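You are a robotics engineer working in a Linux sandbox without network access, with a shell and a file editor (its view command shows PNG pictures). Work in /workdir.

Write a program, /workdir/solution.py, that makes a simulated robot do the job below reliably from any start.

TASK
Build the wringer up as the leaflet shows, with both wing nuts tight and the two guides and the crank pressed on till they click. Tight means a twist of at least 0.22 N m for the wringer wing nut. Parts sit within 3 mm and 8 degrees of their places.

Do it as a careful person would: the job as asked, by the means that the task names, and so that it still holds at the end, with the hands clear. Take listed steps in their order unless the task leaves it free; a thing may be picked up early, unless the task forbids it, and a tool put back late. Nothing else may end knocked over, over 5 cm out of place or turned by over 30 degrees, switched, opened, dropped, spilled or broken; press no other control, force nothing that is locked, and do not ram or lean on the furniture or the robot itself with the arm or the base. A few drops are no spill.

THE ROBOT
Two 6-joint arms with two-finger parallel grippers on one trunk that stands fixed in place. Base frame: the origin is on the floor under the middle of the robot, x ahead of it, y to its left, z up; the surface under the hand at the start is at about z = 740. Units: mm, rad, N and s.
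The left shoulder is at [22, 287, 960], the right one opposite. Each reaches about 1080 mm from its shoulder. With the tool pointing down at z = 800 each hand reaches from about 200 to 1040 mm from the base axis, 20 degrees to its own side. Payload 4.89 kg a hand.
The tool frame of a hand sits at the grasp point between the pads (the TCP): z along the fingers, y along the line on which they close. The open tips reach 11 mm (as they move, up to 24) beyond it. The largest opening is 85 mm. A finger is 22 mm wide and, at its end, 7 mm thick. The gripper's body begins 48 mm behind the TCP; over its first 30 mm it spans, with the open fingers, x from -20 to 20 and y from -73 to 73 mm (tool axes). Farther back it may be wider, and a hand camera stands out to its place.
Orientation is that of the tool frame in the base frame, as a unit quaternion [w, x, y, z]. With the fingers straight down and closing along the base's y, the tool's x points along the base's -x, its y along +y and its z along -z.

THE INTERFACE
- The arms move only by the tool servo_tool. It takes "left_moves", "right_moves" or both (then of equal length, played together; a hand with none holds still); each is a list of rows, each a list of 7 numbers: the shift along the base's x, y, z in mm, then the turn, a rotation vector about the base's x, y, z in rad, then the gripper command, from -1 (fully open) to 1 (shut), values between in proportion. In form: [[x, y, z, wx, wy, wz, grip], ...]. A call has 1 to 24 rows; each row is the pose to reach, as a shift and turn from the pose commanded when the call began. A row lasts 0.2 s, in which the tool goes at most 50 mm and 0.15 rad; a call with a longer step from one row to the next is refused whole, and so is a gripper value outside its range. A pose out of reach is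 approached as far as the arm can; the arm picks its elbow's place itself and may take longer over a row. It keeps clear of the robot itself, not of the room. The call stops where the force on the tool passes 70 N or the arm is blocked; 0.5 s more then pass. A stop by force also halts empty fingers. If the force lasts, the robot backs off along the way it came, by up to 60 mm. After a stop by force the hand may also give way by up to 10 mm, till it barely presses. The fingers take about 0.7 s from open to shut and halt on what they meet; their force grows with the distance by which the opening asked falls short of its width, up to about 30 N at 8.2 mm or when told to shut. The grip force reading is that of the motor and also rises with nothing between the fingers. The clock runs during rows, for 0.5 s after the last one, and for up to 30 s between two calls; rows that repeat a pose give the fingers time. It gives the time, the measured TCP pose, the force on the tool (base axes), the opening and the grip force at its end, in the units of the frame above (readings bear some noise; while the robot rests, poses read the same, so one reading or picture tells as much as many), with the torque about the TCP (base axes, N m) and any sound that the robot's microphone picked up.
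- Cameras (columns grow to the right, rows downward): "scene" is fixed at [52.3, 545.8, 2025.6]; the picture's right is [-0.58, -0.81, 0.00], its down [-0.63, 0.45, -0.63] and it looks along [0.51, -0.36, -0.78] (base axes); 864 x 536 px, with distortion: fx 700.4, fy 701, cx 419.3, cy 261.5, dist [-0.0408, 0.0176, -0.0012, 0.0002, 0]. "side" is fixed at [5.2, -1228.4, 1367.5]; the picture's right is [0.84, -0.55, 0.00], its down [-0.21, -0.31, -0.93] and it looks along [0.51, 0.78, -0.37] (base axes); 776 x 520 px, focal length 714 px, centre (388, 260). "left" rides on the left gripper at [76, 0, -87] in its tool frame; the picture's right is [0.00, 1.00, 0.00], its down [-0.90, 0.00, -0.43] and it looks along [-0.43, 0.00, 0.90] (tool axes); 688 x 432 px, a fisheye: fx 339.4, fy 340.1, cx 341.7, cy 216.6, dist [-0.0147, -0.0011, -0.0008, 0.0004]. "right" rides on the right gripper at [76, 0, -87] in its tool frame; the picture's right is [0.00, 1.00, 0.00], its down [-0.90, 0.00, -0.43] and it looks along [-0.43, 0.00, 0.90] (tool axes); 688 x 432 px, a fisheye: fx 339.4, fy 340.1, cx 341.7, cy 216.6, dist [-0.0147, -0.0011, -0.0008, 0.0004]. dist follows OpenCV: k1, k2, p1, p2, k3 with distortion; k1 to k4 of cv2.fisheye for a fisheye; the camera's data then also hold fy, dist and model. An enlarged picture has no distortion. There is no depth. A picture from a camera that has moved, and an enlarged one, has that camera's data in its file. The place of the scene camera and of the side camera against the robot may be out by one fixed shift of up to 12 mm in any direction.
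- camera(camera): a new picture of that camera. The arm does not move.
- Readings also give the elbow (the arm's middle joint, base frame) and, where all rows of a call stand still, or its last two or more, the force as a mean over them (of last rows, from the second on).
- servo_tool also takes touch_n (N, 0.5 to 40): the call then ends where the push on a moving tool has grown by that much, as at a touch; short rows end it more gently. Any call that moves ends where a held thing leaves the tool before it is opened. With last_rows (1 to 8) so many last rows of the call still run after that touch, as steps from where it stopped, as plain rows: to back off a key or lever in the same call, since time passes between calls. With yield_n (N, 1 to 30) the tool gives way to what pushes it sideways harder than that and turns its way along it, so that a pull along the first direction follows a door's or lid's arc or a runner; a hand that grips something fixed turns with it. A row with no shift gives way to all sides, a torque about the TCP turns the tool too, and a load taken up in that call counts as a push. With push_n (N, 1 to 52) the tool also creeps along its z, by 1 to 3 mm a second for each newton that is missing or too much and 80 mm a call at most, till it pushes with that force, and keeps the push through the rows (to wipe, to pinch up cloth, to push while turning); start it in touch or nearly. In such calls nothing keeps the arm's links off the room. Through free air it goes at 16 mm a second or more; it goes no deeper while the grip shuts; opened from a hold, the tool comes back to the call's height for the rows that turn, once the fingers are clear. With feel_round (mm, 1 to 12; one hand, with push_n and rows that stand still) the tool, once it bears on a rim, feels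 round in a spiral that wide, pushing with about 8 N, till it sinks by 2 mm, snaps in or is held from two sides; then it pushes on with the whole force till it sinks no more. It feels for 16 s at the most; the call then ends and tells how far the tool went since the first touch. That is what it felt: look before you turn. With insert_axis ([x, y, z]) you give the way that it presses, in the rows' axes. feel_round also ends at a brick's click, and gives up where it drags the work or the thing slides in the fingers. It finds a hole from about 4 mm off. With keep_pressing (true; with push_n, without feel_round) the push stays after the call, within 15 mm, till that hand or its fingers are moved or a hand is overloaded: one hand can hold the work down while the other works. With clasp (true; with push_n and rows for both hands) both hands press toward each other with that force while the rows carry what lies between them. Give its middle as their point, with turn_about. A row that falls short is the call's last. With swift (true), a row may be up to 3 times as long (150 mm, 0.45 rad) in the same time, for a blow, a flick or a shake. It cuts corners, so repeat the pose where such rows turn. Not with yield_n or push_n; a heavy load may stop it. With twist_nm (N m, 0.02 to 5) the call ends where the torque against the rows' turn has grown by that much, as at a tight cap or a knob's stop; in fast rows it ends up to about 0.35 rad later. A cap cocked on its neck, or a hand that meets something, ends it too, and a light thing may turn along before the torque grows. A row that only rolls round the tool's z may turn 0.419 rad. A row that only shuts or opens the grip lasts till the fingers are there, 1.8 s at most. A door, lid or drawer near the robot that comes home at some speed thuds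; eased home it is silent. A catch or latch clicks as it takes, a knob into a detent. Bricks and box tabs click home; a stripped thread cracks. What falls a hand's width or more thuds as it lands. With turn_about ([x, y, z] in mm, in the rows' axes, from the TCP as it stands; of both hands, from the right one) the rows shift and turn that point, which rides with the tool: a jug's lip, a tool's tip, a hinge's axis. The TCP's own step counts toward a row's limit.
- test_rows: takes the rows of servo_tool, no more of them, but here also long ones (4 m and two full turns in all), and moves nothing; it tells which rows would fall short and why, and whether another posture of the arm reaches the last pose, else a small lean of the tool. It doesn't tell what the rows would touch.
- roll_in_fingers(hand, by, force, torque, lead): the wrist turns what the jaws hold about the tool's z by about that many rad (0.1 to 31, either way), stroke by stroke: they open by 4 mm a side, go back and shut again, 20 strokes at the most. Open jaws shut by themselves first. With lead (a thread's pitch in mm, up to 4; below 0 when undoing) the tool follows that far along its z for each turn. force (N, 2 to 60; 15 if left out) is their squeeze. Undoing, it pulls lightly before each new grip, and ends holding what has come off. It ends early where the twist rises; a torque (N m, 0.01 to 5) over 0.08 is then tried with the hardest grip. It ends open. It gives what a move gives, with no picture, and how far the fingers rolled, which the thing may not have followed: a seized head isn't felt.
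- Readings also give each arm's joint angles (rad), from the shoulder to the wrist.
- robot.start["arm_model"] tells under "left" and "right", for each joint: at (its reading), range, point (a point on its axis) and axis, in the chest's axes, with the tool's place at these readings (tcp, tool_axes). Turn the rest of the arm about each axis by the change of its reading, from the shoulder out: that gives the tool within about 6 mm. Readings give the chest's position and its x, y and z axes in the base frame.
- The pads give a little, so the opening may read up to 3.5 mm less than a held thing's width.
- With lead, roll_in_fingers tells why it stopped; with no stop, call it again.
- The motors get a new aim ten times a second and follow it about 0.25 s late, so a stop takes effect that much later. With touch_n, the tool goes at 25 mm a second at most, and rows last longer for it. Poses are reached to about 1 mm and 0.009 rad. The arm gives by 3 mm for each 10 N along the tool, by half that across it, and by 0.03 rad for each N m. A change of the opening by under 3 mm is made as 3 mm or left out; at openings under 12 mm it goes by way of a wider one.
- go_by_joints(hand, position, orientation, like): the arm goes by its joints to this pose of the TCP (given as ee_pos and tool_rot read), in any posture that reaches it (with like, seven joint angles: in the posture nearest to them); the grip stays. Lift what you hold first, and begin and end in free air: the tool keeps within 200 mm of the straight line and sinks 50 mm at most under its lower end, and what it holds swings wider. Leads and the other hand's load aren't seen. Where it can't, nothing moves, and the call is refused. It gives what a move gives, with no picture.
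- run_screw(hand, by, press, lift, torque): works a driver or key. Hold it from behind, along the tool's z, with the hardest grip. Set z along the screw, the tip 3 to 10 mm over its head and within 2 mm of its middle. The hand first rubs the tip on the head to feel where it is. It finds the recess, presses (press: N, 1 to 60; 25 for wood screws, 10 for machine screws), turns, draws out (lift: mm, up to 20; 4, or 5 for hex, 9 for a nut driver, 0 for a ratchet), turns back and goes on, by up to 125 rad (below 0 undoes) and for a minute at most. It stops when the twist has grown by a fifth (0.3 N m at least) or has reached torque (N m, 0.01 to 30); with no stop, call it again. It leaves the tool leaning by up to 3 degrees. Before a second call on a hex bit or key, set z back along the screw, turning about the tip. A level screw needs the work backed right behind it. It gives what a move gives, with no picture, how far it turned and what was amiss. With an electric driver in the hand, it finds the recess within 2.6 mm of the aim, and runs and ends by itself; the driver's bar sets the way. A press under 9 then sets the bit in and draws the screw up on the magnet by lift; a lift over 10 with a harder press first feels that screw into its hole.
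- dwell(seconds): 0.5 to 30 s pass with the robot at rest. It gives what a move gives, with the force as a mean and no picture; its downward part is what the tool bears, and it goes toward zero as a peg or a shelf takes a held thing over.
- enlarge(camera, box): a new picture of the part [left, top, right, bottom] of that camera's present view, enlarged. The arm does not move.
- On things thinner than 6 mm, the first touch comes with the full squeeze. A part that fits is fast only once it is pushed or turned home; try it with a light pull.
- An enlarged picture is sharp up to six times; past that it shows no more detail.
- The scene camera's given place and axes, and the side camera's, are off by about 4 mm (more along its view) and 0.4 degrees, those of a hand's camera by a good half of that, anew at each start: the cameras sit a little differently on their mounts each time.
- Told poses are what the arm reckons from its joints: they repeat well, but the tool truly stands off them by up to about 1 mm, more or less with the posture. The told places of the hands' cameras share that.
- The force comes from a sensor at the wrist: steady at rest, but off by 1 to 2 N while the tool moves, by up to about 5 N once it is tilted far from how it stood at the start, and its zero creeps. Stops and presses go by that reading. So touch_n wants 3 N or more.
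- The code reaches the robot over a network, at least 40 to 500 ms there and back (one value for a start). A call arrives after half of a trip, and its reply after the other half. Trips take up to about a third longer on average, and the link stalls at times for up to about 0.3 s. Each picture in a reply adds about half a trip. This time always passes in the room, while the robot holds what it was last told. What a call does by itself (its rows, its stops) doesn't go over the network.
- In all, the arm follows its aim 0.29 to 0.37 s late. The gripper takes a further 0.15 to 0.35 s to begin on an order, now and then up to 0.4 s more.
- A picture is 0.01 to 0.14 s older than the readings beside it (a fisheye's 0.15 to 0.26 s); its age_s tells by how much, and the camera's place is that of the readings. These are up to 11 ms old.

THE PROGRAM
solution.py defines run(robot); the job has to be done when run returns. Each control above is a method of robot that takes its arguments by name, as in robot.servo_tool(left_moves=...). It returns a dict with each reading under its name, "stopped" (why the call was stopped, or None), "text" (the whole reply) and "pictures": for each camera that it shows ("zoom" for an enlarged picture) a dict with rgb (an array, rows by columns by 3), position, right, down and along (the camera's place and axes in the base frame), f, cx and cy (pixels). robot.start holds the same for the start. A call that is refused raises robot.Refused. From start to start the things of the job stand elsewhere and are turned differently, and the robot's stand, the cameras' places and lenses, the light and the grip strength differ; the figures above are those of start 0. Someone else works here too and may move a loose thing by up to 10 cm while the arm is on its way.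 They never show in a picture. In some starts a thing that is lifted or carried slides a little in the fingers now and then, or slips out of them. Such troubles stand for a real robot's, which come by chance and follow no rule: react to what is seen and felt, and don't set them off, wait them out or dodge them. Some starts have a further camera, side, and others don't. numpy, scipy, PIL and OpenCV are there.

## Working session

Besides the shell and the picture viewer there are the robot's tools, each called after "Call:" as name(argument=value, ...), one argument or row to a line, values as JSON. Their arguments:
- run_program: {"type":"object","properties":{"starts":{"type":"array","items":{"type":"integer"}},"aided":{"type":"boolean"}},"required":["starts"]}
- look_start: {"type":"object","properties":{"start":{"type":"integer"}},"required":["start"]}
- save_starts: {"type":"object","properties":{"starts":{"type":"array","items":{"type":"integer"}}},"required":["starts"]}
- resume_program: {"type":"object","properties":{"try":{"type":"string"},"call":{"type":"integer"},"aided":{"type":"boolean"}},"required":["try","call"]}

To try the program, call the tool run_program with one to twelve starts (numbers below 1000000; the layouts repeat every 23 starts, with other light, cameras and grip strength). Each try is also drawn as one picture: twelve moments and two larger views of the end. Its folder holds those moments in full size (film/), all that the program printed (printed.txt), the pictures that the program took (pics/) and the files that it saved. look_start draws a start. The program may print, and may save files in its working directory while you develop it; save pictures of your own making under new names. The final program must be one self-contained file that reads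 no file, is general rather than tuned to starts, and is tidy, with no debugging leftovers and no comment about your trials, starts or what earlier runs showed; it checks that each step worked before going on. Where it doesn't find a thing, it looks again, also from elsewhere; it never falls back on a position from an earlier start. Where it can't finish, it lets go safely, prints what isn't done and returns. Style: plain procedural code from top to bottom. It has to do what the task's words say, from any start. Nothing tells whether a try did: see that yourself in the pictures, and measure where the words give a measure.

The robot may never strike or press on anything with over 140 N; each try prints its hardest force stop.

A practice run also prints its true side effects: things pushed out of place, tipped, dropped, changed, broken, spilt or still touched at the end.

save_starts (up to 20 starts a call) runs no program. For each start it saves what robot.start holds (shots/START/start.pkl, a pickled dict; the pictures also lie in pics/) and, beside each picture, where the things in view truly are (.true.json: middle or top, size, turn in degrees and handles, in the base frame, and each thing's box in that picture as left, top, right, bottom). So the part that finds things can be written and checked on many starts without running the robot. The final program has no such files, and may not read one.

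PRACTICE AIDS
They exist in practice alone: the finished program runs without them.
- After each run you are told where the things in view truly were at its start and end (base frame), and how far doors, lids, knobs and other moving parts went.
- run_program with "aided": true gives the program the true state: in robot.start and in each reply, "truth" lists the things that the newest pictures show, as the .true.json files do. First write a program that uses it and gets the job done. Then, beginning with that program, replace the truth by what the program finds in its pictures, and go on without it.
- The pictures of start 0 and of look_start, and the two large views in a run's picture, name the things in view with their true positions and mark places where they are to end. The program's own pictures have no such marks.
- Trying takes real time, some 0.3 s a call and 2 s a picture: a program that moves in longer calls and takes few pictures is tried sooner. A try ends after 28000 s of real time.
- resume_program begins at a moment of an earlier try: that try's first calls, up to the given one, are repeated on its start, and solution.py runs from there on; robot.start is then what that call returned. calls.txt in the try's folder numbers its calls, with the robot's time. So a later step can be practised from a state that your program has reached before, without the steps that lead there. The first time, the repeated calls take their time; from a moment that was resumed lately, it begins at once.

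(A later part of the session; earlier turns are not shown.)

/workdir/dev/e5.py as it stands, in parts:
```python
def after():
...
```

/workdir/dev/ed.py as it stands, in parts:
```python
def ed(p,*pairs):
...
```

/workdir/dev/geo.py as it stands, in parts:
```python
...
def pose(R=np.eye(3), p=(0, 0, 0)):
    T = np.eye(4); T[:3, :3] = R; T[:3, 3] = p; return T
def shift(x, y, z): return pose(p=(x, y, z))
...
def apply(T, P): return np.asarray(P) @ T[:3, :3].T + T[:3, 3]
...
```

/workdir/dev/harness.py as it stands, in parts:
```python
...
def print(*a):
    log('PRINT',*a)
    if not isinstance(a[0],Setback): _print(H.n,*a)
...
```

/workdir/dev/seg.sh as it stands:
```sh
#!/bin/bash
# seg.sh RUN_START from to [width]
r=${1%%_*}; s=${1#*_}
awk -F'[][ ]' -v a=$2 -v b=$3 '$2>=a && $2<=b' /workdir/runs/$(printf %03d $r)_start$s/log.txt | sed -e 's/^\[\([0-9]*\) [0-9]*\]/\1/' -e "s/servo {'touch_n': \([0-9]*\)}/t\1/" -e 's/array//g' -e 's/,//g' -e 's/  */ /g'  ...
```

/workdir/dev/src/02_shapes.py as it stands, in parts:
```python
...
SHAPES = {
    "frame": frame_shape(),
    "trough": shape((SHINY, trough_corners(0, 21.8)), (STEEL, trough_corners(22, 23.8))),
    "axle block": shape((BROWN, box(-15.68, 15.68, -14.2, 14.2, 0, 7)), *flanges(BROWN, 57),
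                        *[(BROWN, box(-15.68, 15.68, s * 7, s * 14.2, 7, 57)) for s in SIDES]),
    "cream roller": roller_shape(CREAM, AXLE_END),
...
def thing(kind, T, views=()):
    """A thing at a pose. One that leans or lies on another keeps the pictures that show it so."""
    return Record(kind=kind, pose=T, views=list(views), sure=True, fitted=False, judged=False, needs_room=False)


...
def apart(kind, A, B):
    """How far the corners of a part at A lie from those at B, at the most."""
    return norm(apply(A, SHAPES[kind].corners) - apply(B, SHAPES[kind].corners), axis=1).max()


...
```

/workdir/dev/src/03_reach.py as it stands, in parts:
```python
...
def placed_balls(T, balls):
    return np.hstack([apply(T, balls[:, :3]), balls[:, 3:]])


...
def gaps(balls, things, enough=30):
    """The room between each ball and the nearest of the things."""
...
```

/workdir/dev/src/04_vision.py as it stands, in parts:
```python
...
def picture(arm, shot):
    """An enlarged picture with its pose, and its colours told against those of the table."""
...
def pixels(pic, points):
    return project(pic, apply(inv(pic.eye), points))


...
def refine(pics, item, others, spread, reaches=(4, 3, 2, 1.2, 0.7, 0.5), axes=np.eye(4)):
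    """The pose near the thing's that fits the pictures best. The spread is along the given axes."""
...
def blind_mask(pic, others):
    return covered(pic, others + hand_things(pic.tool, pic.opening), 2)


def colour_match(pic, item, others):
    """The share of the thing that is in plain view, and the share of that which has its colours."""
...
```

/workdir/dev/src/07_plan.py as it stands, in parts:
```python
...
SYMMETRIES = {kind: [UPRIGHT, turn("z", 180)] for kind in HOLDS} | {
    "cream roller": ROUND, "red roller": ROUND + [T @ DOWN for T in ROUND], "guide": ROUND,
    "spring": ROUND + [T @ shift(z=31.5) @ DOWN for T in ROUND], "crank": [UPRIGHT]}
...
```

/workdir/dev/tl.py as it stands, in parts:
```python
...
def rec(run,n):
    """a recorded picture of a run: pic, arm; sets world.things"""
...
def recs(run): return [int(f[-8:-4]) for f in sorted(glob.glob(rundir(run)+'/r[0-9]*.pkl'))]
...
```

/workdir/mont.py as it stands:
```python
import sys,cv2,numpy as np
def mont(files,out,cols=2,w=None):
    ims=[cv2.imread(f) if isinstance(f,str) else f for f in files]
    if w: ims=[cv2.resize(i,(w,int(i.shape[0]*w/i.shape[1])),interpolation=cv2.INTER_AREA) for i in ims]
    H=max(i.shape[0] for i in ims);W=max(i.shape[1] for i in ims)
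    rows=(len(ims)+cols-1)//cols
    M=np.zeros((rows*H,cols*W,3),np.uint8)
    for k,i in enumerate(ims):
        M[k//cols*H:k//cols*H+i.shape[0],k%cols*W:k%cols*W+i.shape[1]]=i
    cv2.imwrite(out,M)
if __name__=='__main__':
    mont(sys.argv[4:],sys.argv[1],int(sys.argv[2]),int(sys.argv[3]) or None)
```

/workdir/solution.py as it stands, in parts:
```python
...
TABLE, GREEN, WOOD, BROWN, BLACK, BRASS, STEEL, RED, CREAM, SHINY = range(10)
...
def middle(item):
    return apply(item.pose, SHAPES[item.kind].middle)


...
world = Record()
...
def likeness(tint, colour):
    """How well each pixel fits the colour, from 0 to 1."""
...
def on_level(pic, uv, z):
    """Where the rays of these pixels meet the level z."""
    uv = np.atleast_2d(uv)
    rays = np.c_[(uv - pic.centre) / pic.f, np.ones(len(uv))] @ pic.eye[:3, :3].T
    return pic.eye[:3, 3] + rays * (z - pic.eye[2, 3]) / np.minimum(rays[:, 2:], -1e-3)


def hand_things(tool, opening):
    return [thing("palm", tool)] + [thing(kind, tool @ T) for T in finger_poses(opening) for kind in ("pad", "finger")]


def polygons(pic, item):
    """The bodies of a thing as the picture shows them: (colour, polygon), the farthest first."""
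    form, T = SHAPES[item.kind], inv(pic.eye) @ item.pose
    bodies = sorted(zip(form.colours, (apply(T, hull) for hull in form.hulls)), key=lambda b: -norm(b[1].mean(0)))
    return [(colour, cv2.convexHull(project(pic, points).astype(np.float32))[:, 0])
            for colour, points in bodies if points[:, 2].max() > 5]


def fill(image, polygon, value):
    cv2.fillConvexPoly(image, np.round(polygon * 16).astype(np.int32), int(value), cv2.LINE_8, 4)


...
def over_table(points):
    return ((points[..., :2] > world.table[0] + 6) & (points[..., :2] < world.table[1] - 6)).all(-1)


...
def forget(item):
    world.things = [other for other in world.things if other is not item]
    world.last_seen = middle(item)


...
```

```bash
cd /workdir/dev; ./seg.sh 38_157 200 330 | grep "seat\|let go\|=====\|PRINT" | cut -c1-140; tail -3 ../runs/038_start157/log.txt | cut -c1-200; grep -h "\] load " ../runs/041*/log.txt ../runs/038*/log.txt | python3 -c "
import sys,re,numpy as np
for l in sys.stdin:
    m=re.match(r'.*load (\D*) (\S+) \[(.*?)\] \[(.*?)\] w .* true (.*)',l)
    if not m or 'None' in m[5]: continue
    d=np.linalg.norm(np.array(m[4].split(),float)[:3]);e=np.array(m[5].strip('[] \n').split(),float)
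    if d>2.5 or abs(e[2])>2.5: print(m[1],m[2],round(d,1),e,end=' | ')
"
```

```text
209 let go pressure block [-0.1 118.6 140.25] tilt [0.1 0.1]
211 seat pressure block True 1 0.98 [0.16 0.85] true [1. 0.2 1.6]
211 ===== 6 pressure block
237 let go pressure block [0.37 -119.25 140.25] tilt [-0.3 -0.]
239 seat pressure block True 1 0.97 [0.17 0.81] true [0.2 0.2 0.6]
239 ===== 7 spring
260 let go spring [-0.35 119.21 169.53] tilt [-0.1 0.1]
262 seat spring True 1 0.9 [0.55 0.68] true [-0. 0.2 0.6]
262 ===== 8 spring
282 let go spring [0.11 -119.36 169.91] tilt [-0.3 0.2]
284 seat spring True 1 0.78 [0.77 0.83] true [0.2 0.2 0.6]
284 ===== 9 yoke
305 let go yoke [-0.02 0.01 203.73] tilt [-0. 0.1]
307 seat yoke True 1 0.52 [0.71 0.99] true [0. -0.8 -0.4]
315 ===== 10 wing nut
[638 1555]    servo {} [852.3, -295.3, 837.5] F [2.1, -19.8, -4.6] M [-0.17, 0.06, 0.23] w 0.0 heard: snap
[640 1560] STATE 99 call 640
[642 1566] PRINT real 1364 cpu 71
yoke 0.81 0.0 [-0.7 -1.4 -2.6] | yoke 0.85 0.0 [-1.3 -1.2 -2.8] | yoke 0.8 0.0 [-1.  -1.1 -2.8] | yoke 0.89 0.0 [-0.5 -1.4 -3.3] | yoke 0.84 0.0 [-1.  -1.  -2.6] | yoke 0.82 0.0 [-0.3 -0.6 -3. ] | yoke 0.88 0.0 [-0.2 -1.3 -3.3] | yoke 0.89 0.0 [-0.9 -0.6 -2.9] | yoke 0.87 0.0 [-1.  -0.7 -3.1] | yoke 0.82 0.0 [-0.6 -0.9 -3.3] | yoke 0.87 0.0 [-0.8 -0.7 -3.7] | yoke 0.93 0.0 [-0.2 -1.1 -3.9] | yoke 0.93 0.0 [-0.3 -0.8 -3.6] | yoke 0.95 0.0 [-0.2 -0.8 -3.6] | yoke 0.95 0.0 [-1.1 -0.9 -3.6] | yoke 0.75 0.0 [-1.  -0.2 -4.2] | yoke 0.86 0.0 [-0.2 -0.8 -4.1] | yoke 0.92 0.0 [-0.6 -1.3 -4.2] | yoke 0.94 0.0 [-0.5 -1.2 -4.2] | yoke 0.93 0.0 [-0.2 -1.2 -4.2] | yoke 0.88 0.0 [-0.7 -1.3 -4.6] | yoke 0.91 0.0 [-1.  -0.7 -4.6] | yoke 0.91 0.0 [-0.7 -1.3 -4.6] | yoke 0.94 0.0 [-0.7 -1.3 -4.6] | yoke 0.94 0.0 [-0.7 -1.3 -4.6] | yoke 0.86 0.0 [-0.5 -1.3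 -4.9] | yoke 0.89 0.0 [-0.5 -1.4 -4.8] | yoke 0.92 0.0 [-0.7 -1.5 -4.9] | yoke 0.91 0.0 [-0.5 -1.5 -4.8] | yoke 0.93 0.0 [-0.4 -1.4 -4.9] | yoke 0.87 0.0 [-1.  -1.1 -5.3] | yoke 0.89 0.0 [-0.8 -0.5 -5.3] | yoke 0.91 0.0 [-0.5 -0.7 -5. ] | yoke 0.92 0.0 [-0.7 -0.7 -5. ] | yoke 0.93 0.0 [-0.2 -0.6 -5. ] | yoke 0.3 4.0 [-1.4  2.2  3.1] | yoke 0.33 4.5 [-1.1  1.8 -1.1] | yoke 0.83 0.0 [-0.6  0.4 -3.1] | yoke 0.89 1.0 [-0.5  0.4 -2.7] | yoke 0.86 0.0 [ 0.   0.3 -3. ] | yoke 0.84 0.0 [ 0.1 -0.  -3.5] | yoke 0.87 0.0 [-0.2  0.6 -3.3] | yoke 0.84 0.0 [ 0.2  0.8 -3.8] | yoke 0.9 0.0 [-0.3 -0.1 -3.8] | yoke 0.95 0.0 [-0.2  0.1 -3.8] | yoke 0.95 0.0 [ 0.1  0.2 -3.8] | yoke 0.97 0.0 [-0.   0.2 -3.8] | yoke 0.89 0.0 [-0.6  0.4 -4. ] | yoke 0.93 0.0 [-0.   0.7 -4. ] | yoke 0.94 0.0 [-0.7  0.6 -4.1] | yoke 0.95 0.0 [-0.7  0.6 -4.1] | yoke 0.96 0.0 [-0.6  0.6 -4.1] | yoke 0.84 0.0 [-0.4  0.8 -4.3] | yoke 0.92 0.0 [-0.4  0.6 -4.7] | yoke 0.92 0.0 [-0.5  0.7 -4.7] | yoke 0.95 0.0 [-0.5  0.7 -4.7] | yoke 0.95 0.0 [-0.4  0.7 -4.7] | yoke 0.9 0.0 [-0.5  0.8 -4.7] | yoke 0.93 0.0 [-0.2 -0.1 -4.9] | yoke 0.95 0.0 [-0.5  0.6 -4.9] | yoke 0.95 0.0 [-0.4  0.6 -4.9] | yoke 0.96 0.0 [-0.6  0.6 -5. ] | yoke 0.88 0.0 [-0.3  0.1 -5.3] | yoke 0.9 0.0 [-0.7  0.6 -5.4] | yoke 0.94 0.0 [-0.3  0.6 -5.3] | yoke 0.95 0.0 [-0.2  0.6 -5.3] | yoke 0.94 0.0 [-0.1  0.6 -5.3] | yoke 0.84 0.0 [-0.5  0.3 -5.6] | yoke 0.91 0.0 [-0.6 -0.2 -5.6] | yoke 0.93 0.0 [ 0.1  0.7 -5.8] | yoke 0.94 0.0 [ 0.3  0.8 -5.7] | yoke 0.95 0.0 [ 0.  -0.1 -5.8] | yoke 0.9 0.0 [-0.3  0.7 -6.2] | yoke 0.93 0.0 [ 0.3  0.  -6. ] | yoke 0.94 0.0 [ 0.1  0.3 -6. ] | yoke 0.94 0.0 [ 0.3  0.4 -6. ] | yoke 0.94 0.0 [ 0.2  0.4 -6. ] | yoke 0.82 0.0 [-0.2 -0.1 -2.9] | yoke 0.86 0.0 [-0.   0.9 -3.2] | yoke 0.87 1.0 [-0.5  0.1 -3.1] | yoke 0.83 0.0 [-0.4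  0.3 -3.6] | yoke 0.91 0.0 [-0.3 -0.  -3.7] | yoke 0.94 0.0 [-0.6  0.1 -3.7] | yoke 0.96 0.0 [-0.6  0.1 -3.7] | yoke 0.97 0.0 [-0.7  0.1 -3.7] | yoke 0.89 0.0 [-0.6 -0.  -3.9] | yoke 0.93 0.0 [-0.6  0.6 -3.9] | yoke 0.94 0.0 [-0.8  0.5 -4. ] | yoke 0.94 0.0 [-0.9  0.6 -4. ] | yoke 0.96 0.0 [-0.8  0.6 -4. ] | yoke 0.91 0.0 [-0.1  0.  -4.4] | yoke 0.92 0.0 [ 0.   0.1 -4.3] | yoke 0.94 0.0 [-0.1  0.2 -4.1] | yoke 0.95 0.0 [-0.   0.2 -4.1] | yoke 0.96 0.0 [-0.1  0.3 -4.1] | yoke 0.91 0.0 [ 0.2  0.5 -4.6] | yoke 0.95 0.0 [-0.5  0.4 -4.7] | yoke 0.94 0.0 [-0.3  0.4 -4.7] | yoke 0.96 0.0 [-0.3  0.4 -4.7] | yoke 0.96 0.0 [-0.6  0.3 -4.5] | yoke 0.88 0.0 [-0.5  0.2 -5.1] | yoke 0.92 0.0 [ 0.2  0.6 -5.2] | yoke 0.92 0.0 [-0.5  0.4 -5.2] | yoke 0.95 0.0 [-0.6  0.5 -5.2] | yoke 0.96 0.0 [-0.6  0.5 -5.2] | yoke 0.84 0.0 [-0.2  0.1 -5.5] | yoke 0.91 0.0 [-0.4  0.3 -5.6] | yoke 0.94 0.0 [-0.5  0.1 -5.6] | yoke 0.95 0.0 [-0.4  0.2 -5.6] | yoke 0.94 0.0 [-0.2  0.2 -5.5] | yoke 0.81 0.0 [-0.6  0.1 -5.9] | yoke 0.89 0.0 [-0.6  0.4 -5.9] | yoke 0.93 0.0 [-0.5  0.5 -5.9] | yoke 0.94 0.0 [-0.4  0.6 -5.9] | yoke 0.94 0.0 [-0.5  0.7 -5.9] | yoke 0.84 0.0 [-0.2  0.1 -6.2] | yoke 0.92 0.0 [-0.2  0.1 -6.5] | yoke 0.94 0.0 [-0.3  0.  -6.5] | yoke 0.94 0.0 [-0.3  0.1 -6.5] | yoke 0.94 0.0 [-0.1  0.1 -6.5] | guide 0 0.0 [-3.   9.3 21.1] | yoke 0.84 0.0 [-0.7  0.2 -2.7] | yoke 0.84 0.0 [-0.6  1.3 -3.1] | yoke 0.87 0.0 [-0.6  1.4 -3.4] | yoke 0.83 0.0 [ 0.2  0.9 -3.6] | yoke 0.9 0.0 [-0.7  1.  -3.6] | yoke 0.93 0.0 [-0.7  1.2 -3.8] | yoke 0.94 0.0 [ 0.2  1.3 -3.8] | yoke 0.94 0.0 [ 0.2  1.3 -3.8] | yoke 0.89 0.0 [-0.4  1.2 -4.4] | yoke 0.92 0.0 [ 0.4  1.2 -4.3] | yoke 0.93 0.0 [ 0.2  1.1 -4.3] | yoke 0.94 0.0 [ 0.1  1.2 -4.3] | yoke 0.94 0.0 [-0.4  1.1 -4.3] | yoke 0.88 0.0 [-0.5  1.  -4.6] | yoke 0.91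 0.0 [-0.5  1.  -4.6] | yoke 0.94 0.0 [-0.4  0.9 -4.6] | yoke 0.95 0.0 [-0.6  0.8 -4.6] | yoke 0.95 0.0 [-0.6  0.8 -4.6] | yoke 0.84 0.0 [-0.1  0.8 -5. ] | yoke 0.87 0.0 [-0.6  1.2 -4.9] | yoke 0.92 0.0 [-0.2  1.1 -4.9] | yoke 0.93 0.0 [-0.   1.2 -5. ] | yoke 0.92 0.0 [-0.2  1.2 -4.9] | yoke 0.87 0.0 [-0.1  0.8 -5.5] | yoke 0.92 0.0 [ 0.1  0.8 -5.5] | yoke 0.93 0.0 [-0.2  1.  -5.6] | yoke 0.93 0.0 [-0.1  1.  -5.6] | yoke 0.93 0.0 [-0.3  1.  -5.6] | yoke 0.89 0.0 [-0.4  1.  -5.7] | yoke 0.89 0.0 [-0.5  0.7 -6. ] | yoke 0.91 0.0 [ 0.1  1.3 -6.1] | yoke 0.91 0.0 [ 0.2  1.4 -6. ] | yoke 0.93 0.0 [ 0.1  0.4 -6. ] | yoke 0.88 0.0 [-0.1  1.5 -6.1] | yoke 0.92 0.0 [-0.   1.  -6.3] | yoke 0.91 0.0 [ 0.1  0.8 -6.4] | yoke 0.92 0.0 [ 0.2  1.  -6.3] | yoke 0.92 0.0 [-0.1  0.9 -6.3] | yoke 0.88 0.0 [-0.2  1.3 -6.6] | yoke 0.9 0.0 [ 0.3  1.7 -6.6] | yoke 0.91 0.0 [ 0.2  1.  -6.8] | yoke 0.91 0.0 [ 0.2  1.2 -6.9] | yoke 0.91 0.0 [ 0.2  1.2 -6.9] | yoke 0.88 0.0 [ 0.   1.1 -7.3] | yoke 0.91 0.0 [-0.4  1.5 -7.2] | yoke 0.91 0.0 [-0.2  1.  -7.4] | yoke 0.92 0.0 [-0.2  1.  -7.4] | yoke 0.91 0.0 [ 0.   1.1 -7.4] | yoke 0.87 0.0 [-0.4  0.8 -7.4] | yoke 0.88 0.0 [ 0.1  1.  -7.6] | yoke 0.9 0.0 [-0.   1.6 -7.6] | yoke 0.91 0.0 [-0.   1.7 -7.6] | yoke 0.9 0.0 [-0.2  0.7 -7.6] | pressure block 0 0.0 [127.3  56.9  18.8] | crank 0 0.0 [12.9 11.5 15.8] | guide 0 0.0 [-0.3  0.5 20.3] | guide 0 0.0 [ 0.1  1.1 21.1] | crank 0.73 0.0 [0.3 0.1 2.6] | axle block 0.84 0.0 [ 0.7  0.4 -3.1] | cream roller 0.37 3.5 [-0.2 -0.5 -1. ] | red roller 0.27 0.0 [ 0.4 -0.   2.6] | red roller 0.31 8.0 [-0.1  2.1 -8.5] | wing nut 0.82 4.3 [ 0.4 -0.9  0.3] | 
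```

```bash
cd /workdir/dev
cat > t22.py <<'E'
from tl import *
import re,collections
N='TABLE GREEN WOOD BROWN BLACK BRASS STEEL RED CREAM SHINY'.split()
acc=collections.defaultdict(list)
for s in range(200,212):
    ns=recs((41,s))
    for n in ns[20::37]:
        pic,arm=rec((41,s),n)
        if pic.f>800: continue
        lab=np.zeros(pic.size[::-1],np.uint8);keys=[('table',0)]
        its=sorted(world.things,key=lambda i:(i.kind not in('rack',),-norm(middle(i)-pic.eye[:3,3])))
        its=[i for i in its if i.kind in('rack','frame')][::1]+[i for i in its if i.kind not in('rack','frame')]
        for it in its+hand_things(pic.tool,pic.opening):
            for c,p in polygons(pic,it):
                k=(it.kind,c)
                if k not in keys: keys.append(k)
                fill(lab,p,keys.index(k))
        rows,cols=np.indices(lab.shape);ins=over_table(on_level(pic,np.c_[cols.ravel(),rows.ravel()],740)).reshape(lab.shape)
        L=[likeness(pic.tint,c)>.5 for c in range(9)]
        for i,k in enumerate(keys):
            m=(lab==i)&(ins if i==0 else True)
            if m.sum()>150: acc[k].append([l[m].mean() for l in L])
print(' '*22,' '.join(f'{n[:5]:>9s}' for n in N[1:9]))
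for k,v in sorted(acc.items()):
    v=np.array(v)[:,1:];print(f'{k[0][:12]:12s} {N[k[1]]:5s}{len(v):4d}',' '.join(f'{a*100:4.0f}/{b*100:<4.0f}' for a,b in zip(v.mean(0),np.percentile(v,90,axis=0))))
print(pic.size,pic.f)
E
time python3 t22.py
```

```text
                           GREEN      WOOD     BROWN     BLACK     BRASS     STEEL       RED     CREAM
axle block   BROWN  99   42/80      9/14     35/77      3/10      0/0       1/4       4/2       1/5   
crank        GREEN  78   82/94      2/0       0/0       1/2       0/0       0/0       0/0       0/0   
crank        BROWN  69    6/6      10/20     65/82      6/11      0/0       1/2       0/0       0/0   
cream roller STEEL  45   25/100     5/13     12/40      9/20      0/0      29/66      8/30     24/53  
cream roller CREAM  49   13/89      4/8       1/5       1/4       0/0      27/70     12/53     43/84  
feed board   WOOD   69    7/35     87/99      1/1       0/1       1/2       1/2       0/0       1/2   
finger       BLACK 116    2/5       1/2       7/22     74/83      0/0      15/30      0/0       9/17  
frame        GREEN 120   85/96      3/4       0/0       2/3       0/0       4/9       1/0       3/10  
frame        STEEL  72   20/32      3/0       0/0      13/25      0/0      39/59      0/0      33/54  
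guide        BLACK  78   11/50      3/2       1/2      68/90      0/0      18/30      0/0       3/7   
leaflet      STEEL  81    5/10      2/4       1/3       7/15      0/0      75/83      0/1      72/80  
pad          BLACK 116    2/1       2/2       2/4      80/93      0/0      14/31      0/0       4/8   
palm         BLACK  81    8/28      2/5       9/14     28/83      0/0      19/51      1/0      20/51  
pressure blo WOOD   76   13/52     75/97      2/7       0/0       8/26      0/0       0/0       0/1   
pressure blo SHINY  42    7/0      39/54      0/0       4/12      0/0      22/35      0/0      20/33  
rack         WOOD   67    0/0      81/97     16/40      0/0       1/3       1/0       0/1       1/1   
red roller   STEEL  65    4/3      16/24     15/34      9/17      2/0      32/56     11/26     27/48  
red roller   RED    71    2/1       1/5       5/9       0/0       0/0       0/0      85/98      0/0   
spring       BLACK  84   11/55      1/1       0/1      64/83      0/0      35/52      0/0       6/16  
table        TABLE 135    0/1       1/1       0/0       0/1       0/0       1/4       1/0      15/31  
trough       STEEL  85   19/91     10/37      0/1      38/88      0/0      53/97      0/0      36/84  
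trough       SHINY  73   55/98     12/75      0/0       5/15      1/0       6/18      0/0       2/5   
wing nut     BRASS  46    5/18     25/44      0/1       0/0      68/88      0/0       0/0       0/0   
wings        BRASS  21   26/47     11/17      0/0       1/6      34/47      9/33      0/0      11/37  
yoke         GREEN  73   90/96      0/0       0/0       0/1       0/1       0/1       1/0       0/1   
[688 688] 436.5
real	0m16.277s
user	0m29.069s
sys	0m0.849s
```

```bash
cd /workdir/dev; cat ed.py; cat > loc.py <<'E'
# The colours of known bodies that may pass for each colour in a picture.
PALE = (STEEL, CREAM, BLACK, SHINY)
PASSES_FOR = {GREEN: (GREEN, SHINY), WOOD: (WOOD, BROWN, BRASS, SHINY), BROWN: (BROWN, WOOD, RED), RED: (RED,),
              BRASS: (BRASS, WOOD), BLACK: (BLACK, STEEL, SHINY), STEEL: PALE, CREAM: PALE}


def covered(pic, items, grow=0, colours=range(10)):
    """The mask of the pixels that these things cover with bodies of these colours."""
    mask = np.zeros(pic.size[::-1], np.uint8)
    for item in items:
        for colour, polygon in polygons(pic, item):
            if colour in colours:
                fill(mask, polygon, 1)
    return cv2.dilate(mask, np.ones((2 * grow + 1,) * 2)) > 0


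def colour_votes(pic, colour, others):
    """For each pixel, how much it speaks for a further thing of that colour there, or against one."""
    like, hand = likeness(pic.tint, colour), hand_things(pic.tool, pic.opening)
    fresh = ~covered(pic, others, 2, PASSES_FOR[colour]) & ~covered(pic, hand, 2)
    votes = like * fresh - (1 - like) * np.where(blind_mask(pic, others), 0.1, 1)
    return np.pad(cv2.GaussianBlur(votes.astype(np.float32), (0, 0), 1.5)[1:-1, 1:-1], 1)


def any_poses(pics, kind, low, high, others):
    """Poses of a part, turned in any way and within a box, at which all pictures show its colours. The best first."""
    form, rng = SHAPES[kind], np.random.default_rng(0)
    points = np.vstack(form.inner) - form.middle
    some = rng.permutation(len(points))[:70]
    points, colours = points[some], np.repeat(form.colours, [len(inner) for inner in form.inner])[some]
    kinds, layers = np.unique(colours, return_inverse=True)
    votes = [np.array([colour_votes(pic, colour, others) for colour in kinds]) for pic in pics]

    def tally(spots, layers):
        total = -2.0 * len(pics) * (spots[..., 2] < world.table_z)
        for pic, maps in zip(pics, votes):
            u, v = np.moveaxis(pixels(pic, spots).clip(0, pic.size - 1).astype(int), -1, 0)
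            total = total + maps[layers, v, u]
        return total

    def merit(turns, spots):
        return tally(points @ np.swapaxes(turns.as_matrix(), 1, 2) + spots[:, None], layers).mean(1)

    grid = rng.uniform(low, high, (int(np.prod(np.subtract(high, low)) / 6 ** 3), 3))
    grid = grid[over_table(grid)]
    seeds = np.array([grid[np.argsort(-tally(grid, layer))[:300]] for layer in range(len(kinds))])
    turns, anchors = Rotation.random(6000, rng), rng.integers(len(points), size=6000)
    spots = seeds[layers[anchors], rng.integers(300, size=6000)] - turns.apply(points[anchors])
    best = np.argsort(-merit(turns, spots))[:200]
    for step in np.geomspace(1, 0.1, 16):
        sizes = step * (np.arange(8 * len(best)) >= len(best))[:, None]
        noise = rng.normal(size=(2, len(sizes), 3)) * sizes * (rng.random((2, len(sizes), 1)) < 0.7)
        turns = Rotation.from_rotvec(0.3 * noise[0]) * turns[np.tile(best, 8)]
        spots = spots[np.tile(best, 8)] + (3 + form.radius / 15) * noise[1]
        merits = merit(turns, spots)
        best = merits.reshape(8, -1).argmax(0) * len(best) + np.arange(len(best))
    found = []
    for k in best[np.argsort(-merits[best])]:
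        T = pose(turns[k].as_matrix(), spots[k]) @ shift(*-form.middle)
        if len(found) < 8 and merits[k] > 0.5 * merits.max() > 0.1 and all(
                apart(kind, S, nearest_alike(kind, T, S)) > form.radius / 3 for S in found):
            found.append(T)
    H.merit = merits.max()
    return found


def nearest_alike(kind, T, near):
    """Of the poses in which a part is as at T, the one nearest to another."""
    return min(T @ SYMMETRIES[kind], key=lambda S: apart(kind, S, near))


def weighed(pics, kind, T, others):
    """Fits a guess to pictures from several sides. Gives a score from 0 to 1, and the thing."""
    form = SHAPES[kind]
    wide = max(4, form.radius / 12)
    T, agree = refine(pics, thing(kind, T), others, (8, 8, 8, 0.2, 0.2, 0.2), (wide, wide, wide, wide / 2, 1.5, 1, 0.6))
    shares, matches = np.array([colour_match(pic, thing(kind, T), others) for pic in pics]).T
    balls = placed_balls(T, form.balls)
    room = np.minimum(gaps(balls, others, 8), balls[:, 2] - world.table_z)
    score = (agree + shares @ matches / max(shares.sum(), 0.01)) / 2 * min(1, 0.5 + (shares.sum() - shares.max()) / 0.4)
    H.parts = np.round([agree, shares @ matches / max(shares.sum(), 0.01), shares.sum() - shares.max(), np.mean(room < -2), room.min()], 2)
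    return score - min(0.25, 2 * np.mean(room < -2)) - 0.25 * (room.min() > 5), thing(kind, T, pics)
E
cat > t23.py <<'E'
from tl import *
import re,time
H=Record();exec(open('loc.py').read())
def cases(run,only=None):
    for d in sorted(glob.glob(f'/workdir/runs/{run:03d}_start*')):
        L=open(d+'/log.txt').read().split('\n');s=int(d.split('start')[1])
        for i,l in enumerate(L):
            m=re.match(r'\[(\d+) \d+\] DROP (.*?) \[',l)
            if not m or only and f'{s}:{m[1]}' not in only and m[2] not in only: continue
            n,kind=int(m[1]),m[2];after=next((a for a in L[i:] if '] AFTER' in a),'')
            if not after: continue
            seen=[e for e in eval('['+after.split('still ')[1].split('] [',1)[1]) if all(w in ' '.join(e[0]) or w=='cream' and 'driven' in e[0] or w=='red' and 'top' in e[0] for w in kind.split())]
            yield s,n,int(after[1:].split()[0]),kind,seen
if __name__=='__main__':
  for s,n,e,kind,seen in cases(41,sys.argv[1:]):
    pics=[];things=None
    for k in recs((41,s)):
        if n<k<=e:
            pic,arm=rec((41,s),k)
            if things is None: things=world.things
            if pic.f<450: pics.append(pic)
    if len(pics)<2: print(s,n,kind,'few');continue
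    world.things=things;t=time.process_time()
    G=any_poses(pics,kind,(*world.table[0],740),(*world.table[1],1000),things);t1=time.process_time()-t
    R=[]
    for T in G:
        near=sorted(pics,key=lambda p:-colour_match(p,thing(kind,T),things)[0]/norm(p.eye[:3,3]-T[:3,3]))[:4]
        R.append((*weighed(near,kind,T,things),H.parts,near))
    R.sort(key=lambda r:-r[0]);print(s,n,kind,len(pics),'pics',round(H.merit,2),len(G),f'{t1:.1f}s {time.process_time()-t:.1f}s',[(c,t) for _,c,y,t in seen])
    for sc,it,parts,near in R[:2]: print('    ',round(sc,2),middle(it).round(),round(np.degrees(np.arccos(it.pose[2,2]))),parts)
E
python3 t23.py 200:1001 202:1001 206:1102 211:119 204:87 208:226 201:244 200:375 203:200 203:623 208:653 211:681 209:210
```

```text
def ed(p,*pairs):
    p=p if '/' in p else __import__('glob').glob(f'/workdir/dev/src/{p}*')[0];s=open(p).read()
    for a,b in zip(pairs[::2],pairs[1::2]):
        if isinstance(a,tuple):
            i=s.index(a[0]);j=s.index(a[1],i+1) if a[1] else len(s);s=s[:i]+b+s[j:]
        else:
            assert a in s,a; s=s.replace(a,b)
    open(p,'w').write(s)
200 375 cream roller 13 pics 7.44 8 3.8s 5.8s [([851, -164, 835], 90)]
     0.9 [ 852. -163.  834.] 90 [ 0.92  0.88  2.86  0.   -0.36]
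     0.68 [ 863. -136.  821.] 98 [ 0.61  0.85  2.56  0.02 -9.03]
200 1001 feed board 17 pics 8.08 8 3.0s 4.9s [([811, -147, 774], 87)]
     0.94 [ 810. -145.  776.] 93 [0.94 0.94 2.6  0.   0.91]
     0.91 [ 810. -145.  776.] 87 [0.88 0.94 2.71 0.   0.93]
201 244 red roller few
202 1001 feed board 15 pics 7.48 8 2.6s 4.5s [([810, 50, 774], 86)]
     0.96 [810.  50. 773.] 86 [ 0.95  0.97  2.48  0.   -0.37]
     0.81 [809.  67. 775.] 94 [ 0.91  0.92  2.53  0.05 -9.81]
203 200 cream roller 9 pics 4.12 8 2.5s 4.3s [([849, -115, 835], 90)]
     0.5 [ 856. -109.  825.] 62 [ 0.22  0.83  2.65  0.01 -3.93]
     0.49 [ 822. -126.  882.] 34 [0.17 0.81 3.   0.   0.88]
203 623 yoke 15 pics 10.26 8 2.8s 4.7s []
     0.92 [648. -54. 746.] 0 [ 0.86  0.98  2.82  0.   -0.75]
     0.92 [648. -54. 746.] 180 [ 0.86  0.98  2.82  0.   -0.64]
204 87 trough 9 pics 6.26 8 1.6s 2.5s [([851, -100, 764], 0)]
     0.94 [ 851. -100.  764.] 0 [0.89 1.   2.89 0.   0.03]
     0.64 [ 851. -100.  787.] 178 [0.79 0.99 2.89 0.   8.  ]
206 1102 feed board 19 pics 2.99 8 3.5s 5.3s [([845, -48, 782], 180)]
     0.61 [ 847. -118.  795.] 155 [  0.56   0.91   2.2    0.06 -10.05]
     0.54 [ 857. -137.  783.] 1 [ 0.55  0.81  2.1   0.07 -9.24]
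208 226 cream roller 9 pics 4.39 8 2.5s 4.3s [([851, -115, 835], 90)]
     0.5 [861. -82. 816.] 120 [ 0.33  0.83  2.49  0.04 -8.55]
     0.49 [ 825. -129.  876.] 134 [ 0.23  0.79  2.99  0.01 -6.95]
208 653 wing nut 16 pics -0.01 0 2.8s 2.8s []
209 210 axle block 14 pics 5.85 8 2.4s 4.4s [([985, -64, 16], 90), ([735, -487, 768], 0)]
     0.57 [561.  18. 776.] 172 [0.19 0.95 3.   0.   4.06]
     0.55 [548.  44. 767.] 92 [ 0.13  0.98  2.91  0.   -0.33]
211 119 trough 10 pics 8.02 8 1.8s 2.7s [([853, 46, 769], 7)]
     0.98 [852.  46. 769.] 10 [ 0.97  1.    2.88  0.   -0.83]
     0.63 [845.  52. 802.] 71 [ 0.48  0.88  2.85  0.02 -5.4 ]
211 681 cream roller 19 pics 12.82 8 5.3s 7.6s [([157, -488, 20], 90)]
     0.63 [830.  55. 809.] 120 [ 0.52  0.88  2.87  0.03 -5.65]
     0.6 [822.  38. 825.] 55 [ 0.49  0.89  2.92  0.04 -5.84]
```

```bash
cd /workdir/dev; python3 - <<'E'
from ed import ed
ed('./t23.py',("    R.sort(key=lambda r:-r[0]);print",None),'''    R.sort(key=lambda r:-r[0])
    e=min([norm(middle(R[0][1])-c) for _,c,y,t in seen],default=-1) if R else -2
    print(s,n,kind,len(pics),f'{H.merit/len(pics):.2f}',R and (round(R[0][0],2),'err',round(e),'tilt',round(np.degrees(np.arccos(R[0][1].pose[2,2]))),[t for _,c,y,t in seen if norm(middle(R[0][1])-c)<20],R[0][2][:3].tolist()))
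''',"    if len(pics)<2: print(s,n,kind,'few');continue","    if len(pics)<2: continue")
E
python3 t23.py 2>&1 | sed 's/np.float64//g; s/[(),]//g' | sort -k3,4 | cut -c1-110
```

```text
209 210 axle block 14 0.42 0.57 'err' 534 'tilt' 172 [] [0.19 0.95 3.0]
209 266 axle block 14 0.52 0.57 'err' 2 'tilt' 92 [90] [0.58 0.92 2.91]
211 335 axle block 11 0.31 0.6 'err' 291 'tilt' 90 [] [0.32 0.88 2.4]
202 1300 crank 15 0.36 0.9 'err' 1 'tilt' 16 [15] [0.92 0.87 2.91]
202 1363 crank 15 0.62 0.93 'err' 1 'tilt' 85 [86] [0.9 0.97 2.89]
203 1372 crank 15 0.25 0.66 'err' 610 'tilt' 32 [] [0.67 0.65 0.32]
203 1437 crank 15 0.44 0.93 'err' 1 'tilt' 86 [86] [0.96 0.9 3.0]
204 1275 crank 15 0.37 0.9 'err' 2 'tilt' 86 [86] [0.9 0.9 2.98]
204 1346 crank 15 0.21 0.83 'err' 6 'tilt' 85 [86] [0.74 0.92 2.99]
200 375 cream roller 13 0.57 0.9 'err' 1 'tilt' 90 [90] [0.92 0.88 2.86]
203 200 cream roller 9 0.46 0.5 'err' 14 'tilt' 62 [90] [0.22 0.83 2.65]
206 230 cream roller 20 0.18 0.3 'err' 1085 'tilt' 67 [] [0.08 0.52 2.68]
208 226 cream roller 9 0.49 0.5 'err' 40 'tilt' 120 [] [0.33 0.83 2.49]
211 681 cream roller 19 0.67 0.63 'err' 1170 'tilt' 120 [] [0.52 0.88 2.87]
200 1001 feed board 17 0.48 0.94 'err' 2 'tilt' 93 [87] [0.94 0.94 2.6]
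202 1001 feed board 15 0.50 0.96 'err' 1 'tilt' 86 [86] [0.95 0.97 2.48]
202 826 feed board 15 0.76 0.91 'err' 1 'tilt' 3 [0] [0.83 1.0 3.0]
204 867 feed board 15 0.75 0.94 'err' 1 'tilt' 5 [173] [0.88 0.99 2.88]
204 942 feed board 15 0.74 0.97 'err' -1 'tilt' 179 [] [0.94 0.99 2.83]
206 1102 feed board 19 0.16 0.61 'err' 72 'tilt' 155 [] [0.56 0.91 2.2]
208 1096 feed board 16 0.59 0.88 'err' -1 'tilt' 1 [] [0.76 1.0 3.0]
210 839 feed board 15 0.57 0.93 'err' 2 'tilt' 180 [0] [0.87 1.0 2.81]
210 896 feed board 15 0.60 0.92 'err' 2 'tilt' 11 [11] [0.84 0.99 3.0]
211 1274 feed board 18 0.64 0.97 'err' 2 'tilt' 0 [0] [0.94 1.0 2.76]
211 1352 feed board 18 0.64 0.97 'err' 3 'tilt' 0 [0] [0.93 1.0 2.76]
209 1104 guide 14 0.71 0.95 'err' 1 'tilt' 94 [94] [0.94 0.97 2.96]
209 889 guide 14 0.54 0.89 'err' 1 'tilt' 89 [92] [0.81 0.97 2.78]
209 975 guide 14 0.49 0.87 'err' 3 'tilt' 97 [94] [0.88 0.94 3.0]
201 988 guide 15 0.19 0.5 'err' 398 'tilt' 32 [] [0.12 0.88 2.78]
204 1071 guide 15 0.68 0.92 'err' 3 'tilt' 95 [94] [0.86 0.98 3.0]
204 1127 guide 15 0.40 0.87 'err' 5 'tilt' 2 [0] [0.91 0.97 2.9]
210 1025 guide 15 0.33 0.94 'err' 2 'tilt' 96 [94] [0.93 0.95 2.99]
210 1081 guide 15 0.49 0.94 'err' 2 'tilt' 95 [94] [0.93 0.95 3.0]
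210 1278 guide 15 0.65 0.91 'err' 2 'tilt' 93 [94] [0.87 0.96 3.0]
210 1332 guide 15 0.73 0.98 'err' 1 'tilt' 93 [94] [0.99 0.98 2.9]
208 1252 guide 16 0.48 0.95 'err' -1 'tilt' 87 [] [0.93 0.97 3.0]
208 1394 guide 16 0.58 0.97 'err' -1 'tilt' 89 [] [0.96 0.98 3.0]
208 1474 guide 16 0.38 0.95 'err' -1 'tilt' 90 [] [0.93 0.97 3.0]
211 1466 guide 17 0.58 0.39 'err' 413 'tilt' 83 [] [0.45 0.82 2.94]
211 1563 guide 17 0.67 0.99 'err' 2 'tilt' 90 [94] [0.98 0.99 3.0]
208 1216 guide 20 0.39 0.95 'err' -1 'tilt' 88 [] [0.92 0.97 3.0]
203 1215 guide 28 0.24 0.6 'err' -1 'tilt' 137 [] [0.36 0.84 2.84]
207 788 guide 7 0.17 0.64 'err' 2 'tilt' 97 [94] [0.69 0.59 1.38]
204 416 pressure block 15 0.35 0.69 'err' 271 'tilt' 96 [] [0.55 0.83 0.25]
203 375 red roller 15 0.02 0.12 'err' 908 'tilt' 66 [] [0.18 0.08 0.16]
210 357 red roller 15 -0.01 []
201 264 spring 15 0.16 0.65 'err' 381 'tilt' 87 [] [0.43 0.87 2.83]
211 119 trough 10 0.80 0.98 'err' 1 'tilt' 10 [7] [0.97 1.0 2.88]
204 87 trough 9 0.70 0.94 'err' 0 'tilt' 0 [0] [0.89 1.0 2.89]
202 530 wing nut 15 -0.01 []
208 653 wing nut 16 -0.00 []
209 553 wing nut 14 0.63 0.91 'err' 1 'tilt' 89 [90] [0.91 0.91 3.0]
209 614 wing nut 14 0.43 0.89 'err' 1 'tilt' 1 [0] [0.87 0.92 3.0]
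209 711 wing nut 14 0.14 0.87 'err' 2 'tilt' 87 [90] [0.89 0.85 3.0]
210 633 wing nut 15 0.30 0.84 'err' 2 'tilt' 86 [90] [0.84 0.83 3.0]
210 749 wing nut 15 0.37 0.92 'err' 2 'tilt' 3 [0] [0.87 0.96 3.0]
211 1124 wing nut 17 0.36 0.77 'err' 1 'tilt' 7 [0] [0.75 0.78 3.0]
203 623 yoke 15 0.68 0.92 'err' -1 'tilt' 0 [] [0.86 0.98 2.82]
204 674 yoke 15 0.80 0.86 'err' 1 'tilt' 180 [0] [0.78 0.99 2.87]
206 980 yoke 19 0.76 0.94 'err' 1 'tilt' 2 [178] [0.93 0.96 2.98]
206 611 yoke 21 0.76 0.92 'err' 0 'tilt' 179 [180] [0.9 0.93 2.98]
```

```bash
cd /workdir/dev; grep -h "\] measure " ../runs/041*/log.txt ../runs/038*/log.txt | python3 -c "
import sys,re,numpy as np,collections
D=collections.defaultdict(list)
for l in sys.stdin:
    m=re.match(r'.*measure (\D*) (\S+) \[(.*?)\] \[(.*?)\] true (.*)',l)
    if not m or 'None' in m[5]: continue
    sh,ma=map(float,m[3].split());d=np.array(m[4].split(),float);e=np.linalg.norm(np.array(m[5].strip('[] \n').split(),float))
    if sh>.25: D[m[1]].append((float(m[2]),ma,e,np.linalg.norm(d[:3])))
for k,v in D.items():
    v=np.array(v);g=v[v[:,2]<3.5];b=v[v[:,2]>=3.5]
    print(f'{k:15s}',len(g),'agree',np.percentile(g[:,0],(0,2,10,50)).round(2),'match',np.percentile(g[:,1],(0,2,10,50)).round(2),'| bad',[(a,c,round(e)) for a,c,e,_ in b.tolist() if a+c>.8][:6])
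"
```

```text
axle block      249 agree [0.   0.13 0.23 0.82] match [0.66 0.83 0.9  0.98] | bad [(0.27, 0.87, 5), (0.06, 0.94, 4)]
wing nut        178 agree [0.17 0.29 0.34 0.7 ] match [0.72 0.77 0.91 0.98] | bad []
guide           202 agree [0.19 0.39 0.68 0.79] match [0.8  0.84 0.9  0.96] | bad []
feed board      72 agree [0.54 0.7  0.86 0.99] match [0.64 0.88 0.94 0.99] | bad [(0.98, 0.98, 5)]
trough          64 agree [0.76 0.78 0.82 0.96] match [0.96 0.97 0.99 1.  ] | bad [(0.67, 0.81, 59), (0.95, 1.0, 6), (0.83, 1.0, 7), (0.82, 1.0, 7), (0.95, 1.0, 6), (0.85, 0.97, 6)]
cream roller    73 agree [0.51 0.58 0.87 0.91] match [0.52 0.52 0.54 0.78] | bad [(0.07, 0.76, 113), (0.43, 0.47, 99), (0.55, 0.46, 97), (0.77, 0.85, 82), (0.15, 0.76, 111), (0.81, 0.48, 102)]
crank           98 agree [0.13 0.36 0.53 0.75] match [0.8  0.83 0.87 0.96] | bad [(0.76, 0.81, 7)]
yoke            55 agree [0.   0.51 0.76 0.88] match [0.24 0.28 0.94 0.99] | bad [(0.64, 0.98, 7), (0.74, 0.99, 4), (0.82, 0.99, 5)]
red roller      48 agree [0.88 0.88 0.89 0.97] match [0.99 0.99 0.99 0.99] | bad [(0.75, 0.99, 129), (0.74, 0.98, 128), (0.39, 0.99, 167), (0.74, 0.98, 129), (0.72, 0.98, 129), (0.39, 0.99, 172)]
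spring          37 agree [0.23 0.38 0.67 0.9 ] match [0.7  0.74 0.79 0.84] | bad []
pressure block  51 agree [0.18 0.2  0.4  0.95] match [0.8  0.81 0.86 0.94] | bad [(0.59, 0.92, 443), (0.53, 0.95, 444), (0.46, 0.94, 443)]
```

```bash
cd /workdir/dev; cat dry.py; (time DRAW=1 python3 dry.py 3) 2>&1 | tail -8 | cut -c1-400
```

```text
# kinematic dry run with mocked vision: dry.py LAYOUT [fault rate]
import sys
exec(open('tl.py').read());exec(open('p1.py').read().split("if __name__")[0].replace('from tl import *',''))
rng=np.random.default_rng(int(sys.argv[3]) if len(sys.argv)>3 else 0);P=float(sys.argv[2]) if len(sys.argv)>2 else 0
fault=lambda:rng.random()<P
M=Record(width=0,gone=[],n=0,pressing=0)
class Fake:
    class Refused(Exception): pass
    start=pickle.load(open('/workdir/shots/0/start.pkl','rb'))
    def reply(s,text='',stopped=None):
        r=dict(text=text,stopped=stopped);M.n+=1
        for a in world.arms:
            q=Rotation.from_matrix(a.tool[:3,:3]).as_quat();r|={a.name+'_ee_pos':a.tool[:3,3],a.name+'_tool_rot':np.roll(q,1),a.name+'_opening':a.opening,a.name+'_ft_force':[0,0,0],a.name+'_ft_torque':[0,0,0]}
        return r
    def servo_tool(s,left_moves=None,right_moves=None,**k):
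        arm=world.arms[left_moves is None];rows=np.array(left_moves or right_moves);d=np.diff(np.vstack([np.zeros(7),rows]),axis=0)
        assert len(rows)<=24 and norm(d[:,:3],axis=1).max()<50,rows
        arm.tool=nudged(arm.tool,rows[-1,:6]);arm.opening=max(42.5*(1-rows[-1,6]),M.width if arm.opening>2 else 0)
        if 42.5*(1-rows[-1,6])>M.width and len(rows)==1 and not rows[0,:3].any(): M.width=0;arm.opening=42.5*(1-rows[-1,6])
        if np.hypot(*posture(arm,arm.tool)[1:3])>817: print('  OVERREACH',posture(arm,arm.tool))
        if arm.load and rng.random()<P/10: arm.opening=M.width=0;M.gone.append(thing(arm.load.kind,shift(z=-2.5)@arm.load.source))
        f=sys._getframe(3).f_code.co_name
        return s.reply('heard: snap' if f=='press' and len(rows)==1 and not fault() else '')
    def roll_in_fingers(s,**k): return s.reply('fingers rolled: 36.0\nstopped: torque asked for','the twist at the wrist rose to the torque asked for')|{'fingers rolled':36}
def snap(*a): return None
def look_around(*a): world.things+=M.gone;M.gone=[]
def measure(arm,it):
    if fault(): forget(it);M.gone.append(thing(it.kind,it.pose));raise Setback('gone')
def measure_load(arm):
    if fault(): raise Setback('bad load')
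def sight_frame(arm): return UPRIGHT
def take_over(arm,item,step): forget(item);arm.load=Record(kind=item.kind,grip=inv(step.hold.tool),hold=step.hold,shut=arm.opening,source=shift(z=2.5)@item.pose@step.grasp@inv(step.hold.tool))
_pick,_shove,_thread=pick,shove,start_thread
def pick(it,s):
    print('ROUGH'*s.rough+'pick',it.kind,round(s.cost,1),s.last,end='');global come_down;c=come_down
    def come_down(*a): c(*a);M.width=s.hold.width
    try: _pick(it,s)
    finally: come_down=c
def shove(it,s): print('shove',it.kind);_shove(it,s);M.gone.append(thing(it.kind,shift(*s.stroke)@it.pose))
_rake=rake
def rake(arm,it,goal,stroke): print('rake',it.kind,middle(it).round(),stroke.round());_rake(arm,it,goal,stroke);M.gone.append(thing(it.kind,shift(*stroke)@it.pose))
def start_thread(arm,job,goal): bring(arm,[backed(job,goal,2)]);return True
def survey(): setup(int(sys.argv[1]));world.surveyed=True;[setattr(a,'frame',world.frame.pose) for a in world.arms];world.unfound=[];return True
def in_seat(arm,job): return bool(job.part) and not fault()
_press=press
def press(job): return _press(job) or not fault()
_route=route
def route(arm,goal):
    t0=time.time();w=_route(arm,goal);M.cpu=getattr(M,'cpu',0)+time.time()-t0
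    if arm.load:
        P=np.array([[*(T@arm.load.grip)[:2,3],apply(T@arm.load.grip,SHAPES[arm.load.kind].corners)[:,2].min()-740] for T in [arm.tool]+w]);d=norm(np.diff(P,axis=0),axis=1);hi=P[1:,2]>110
        M.__dict__.setdefault('paths',[]).append((arm.load.kind,P,[thing(t.kind,t.pose) for t in world.things]))
        print('     from',P[0,:2].round(),'to',P[-1,:2].round(),'high mm',round(d[hi].sum()),'of',round(d.sum()),'min x high',P[1:,0][hi].min(initial=9999).round(),'top',P[:,2].max().round(),'rows',len(w))
    return w
if 'run' in globals(): run(Fake())
else:
    begin(Fake());survey();world.jobs=list_jobs()
    for job in world.jobs: assert do(job)
print(M.n,'calls',M.cpu)

if os.environ.get('DRAW'):
    ims=[];fy=world.frame.pose[1,3]
    cols={GREEN:(0,140,0),WOOD:(60,150,220),BROWN:(30,50,110),BLACK:(0,0,0),BRASS:(0,180,200),STEEL:(150,150,150),RED:(0,0,220),CREAM:(170,210,220),SHINY:(150,150,150)}
    px=lambda P:np.c_[(fy+560-P[:,1])/3,(1150-P[:,0])/3]
    for kind,P,its in M.paths:
        im=np.full((192,390,3),255,np.uint8)
        for it in its:
            for c,h in zip(SHAPES[it.kind].colours,SHAPES[it.kind].hulls): cv2.fillConvexPoly(im,(cv2.convexHull(px(apply(it.pose,h)).astype(np.float32))[:,0]*16).astype(np.int32),cols[c],16,4)
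        for a,b,z in zip(px(P)[:-1],px(P)[1:],P[1:,2]): cv2.line(im,tuple(a.astype(int)),tuple(b.astype(int)),(255,0,0) if z<75 else (255,0,255) if z<170 else (0,0,255),2)
        cv2.putText(im,kind,(5,15),0,.5,(0,0,0),1);cv2.rectangle(im,(0,0),(389,191),0,1);ims.append(im)
    mont(ims,'../pics/m1.png',4,390)
pick crank 12.0 False     from [ 951. -414.] to [ 832. -430.] high mm 0 of 119 min x high 9999.0 top 20.0 rows 6
pick crank 7.9 False     from [ 833. -430.] to [ 858. -512.] high mm 0 of 93 min x high 9999.0 top 20.0 rows 19
pick crank 1.2 True     from [ 858. -512.] to [ 850. -320.] high mm 0 of 315 min x high 9999.0 top 70.0 rows 29
338 calls 4.935110330581665

real	0m32.079s
user	0m32.324s
sys	0m0.107s
```

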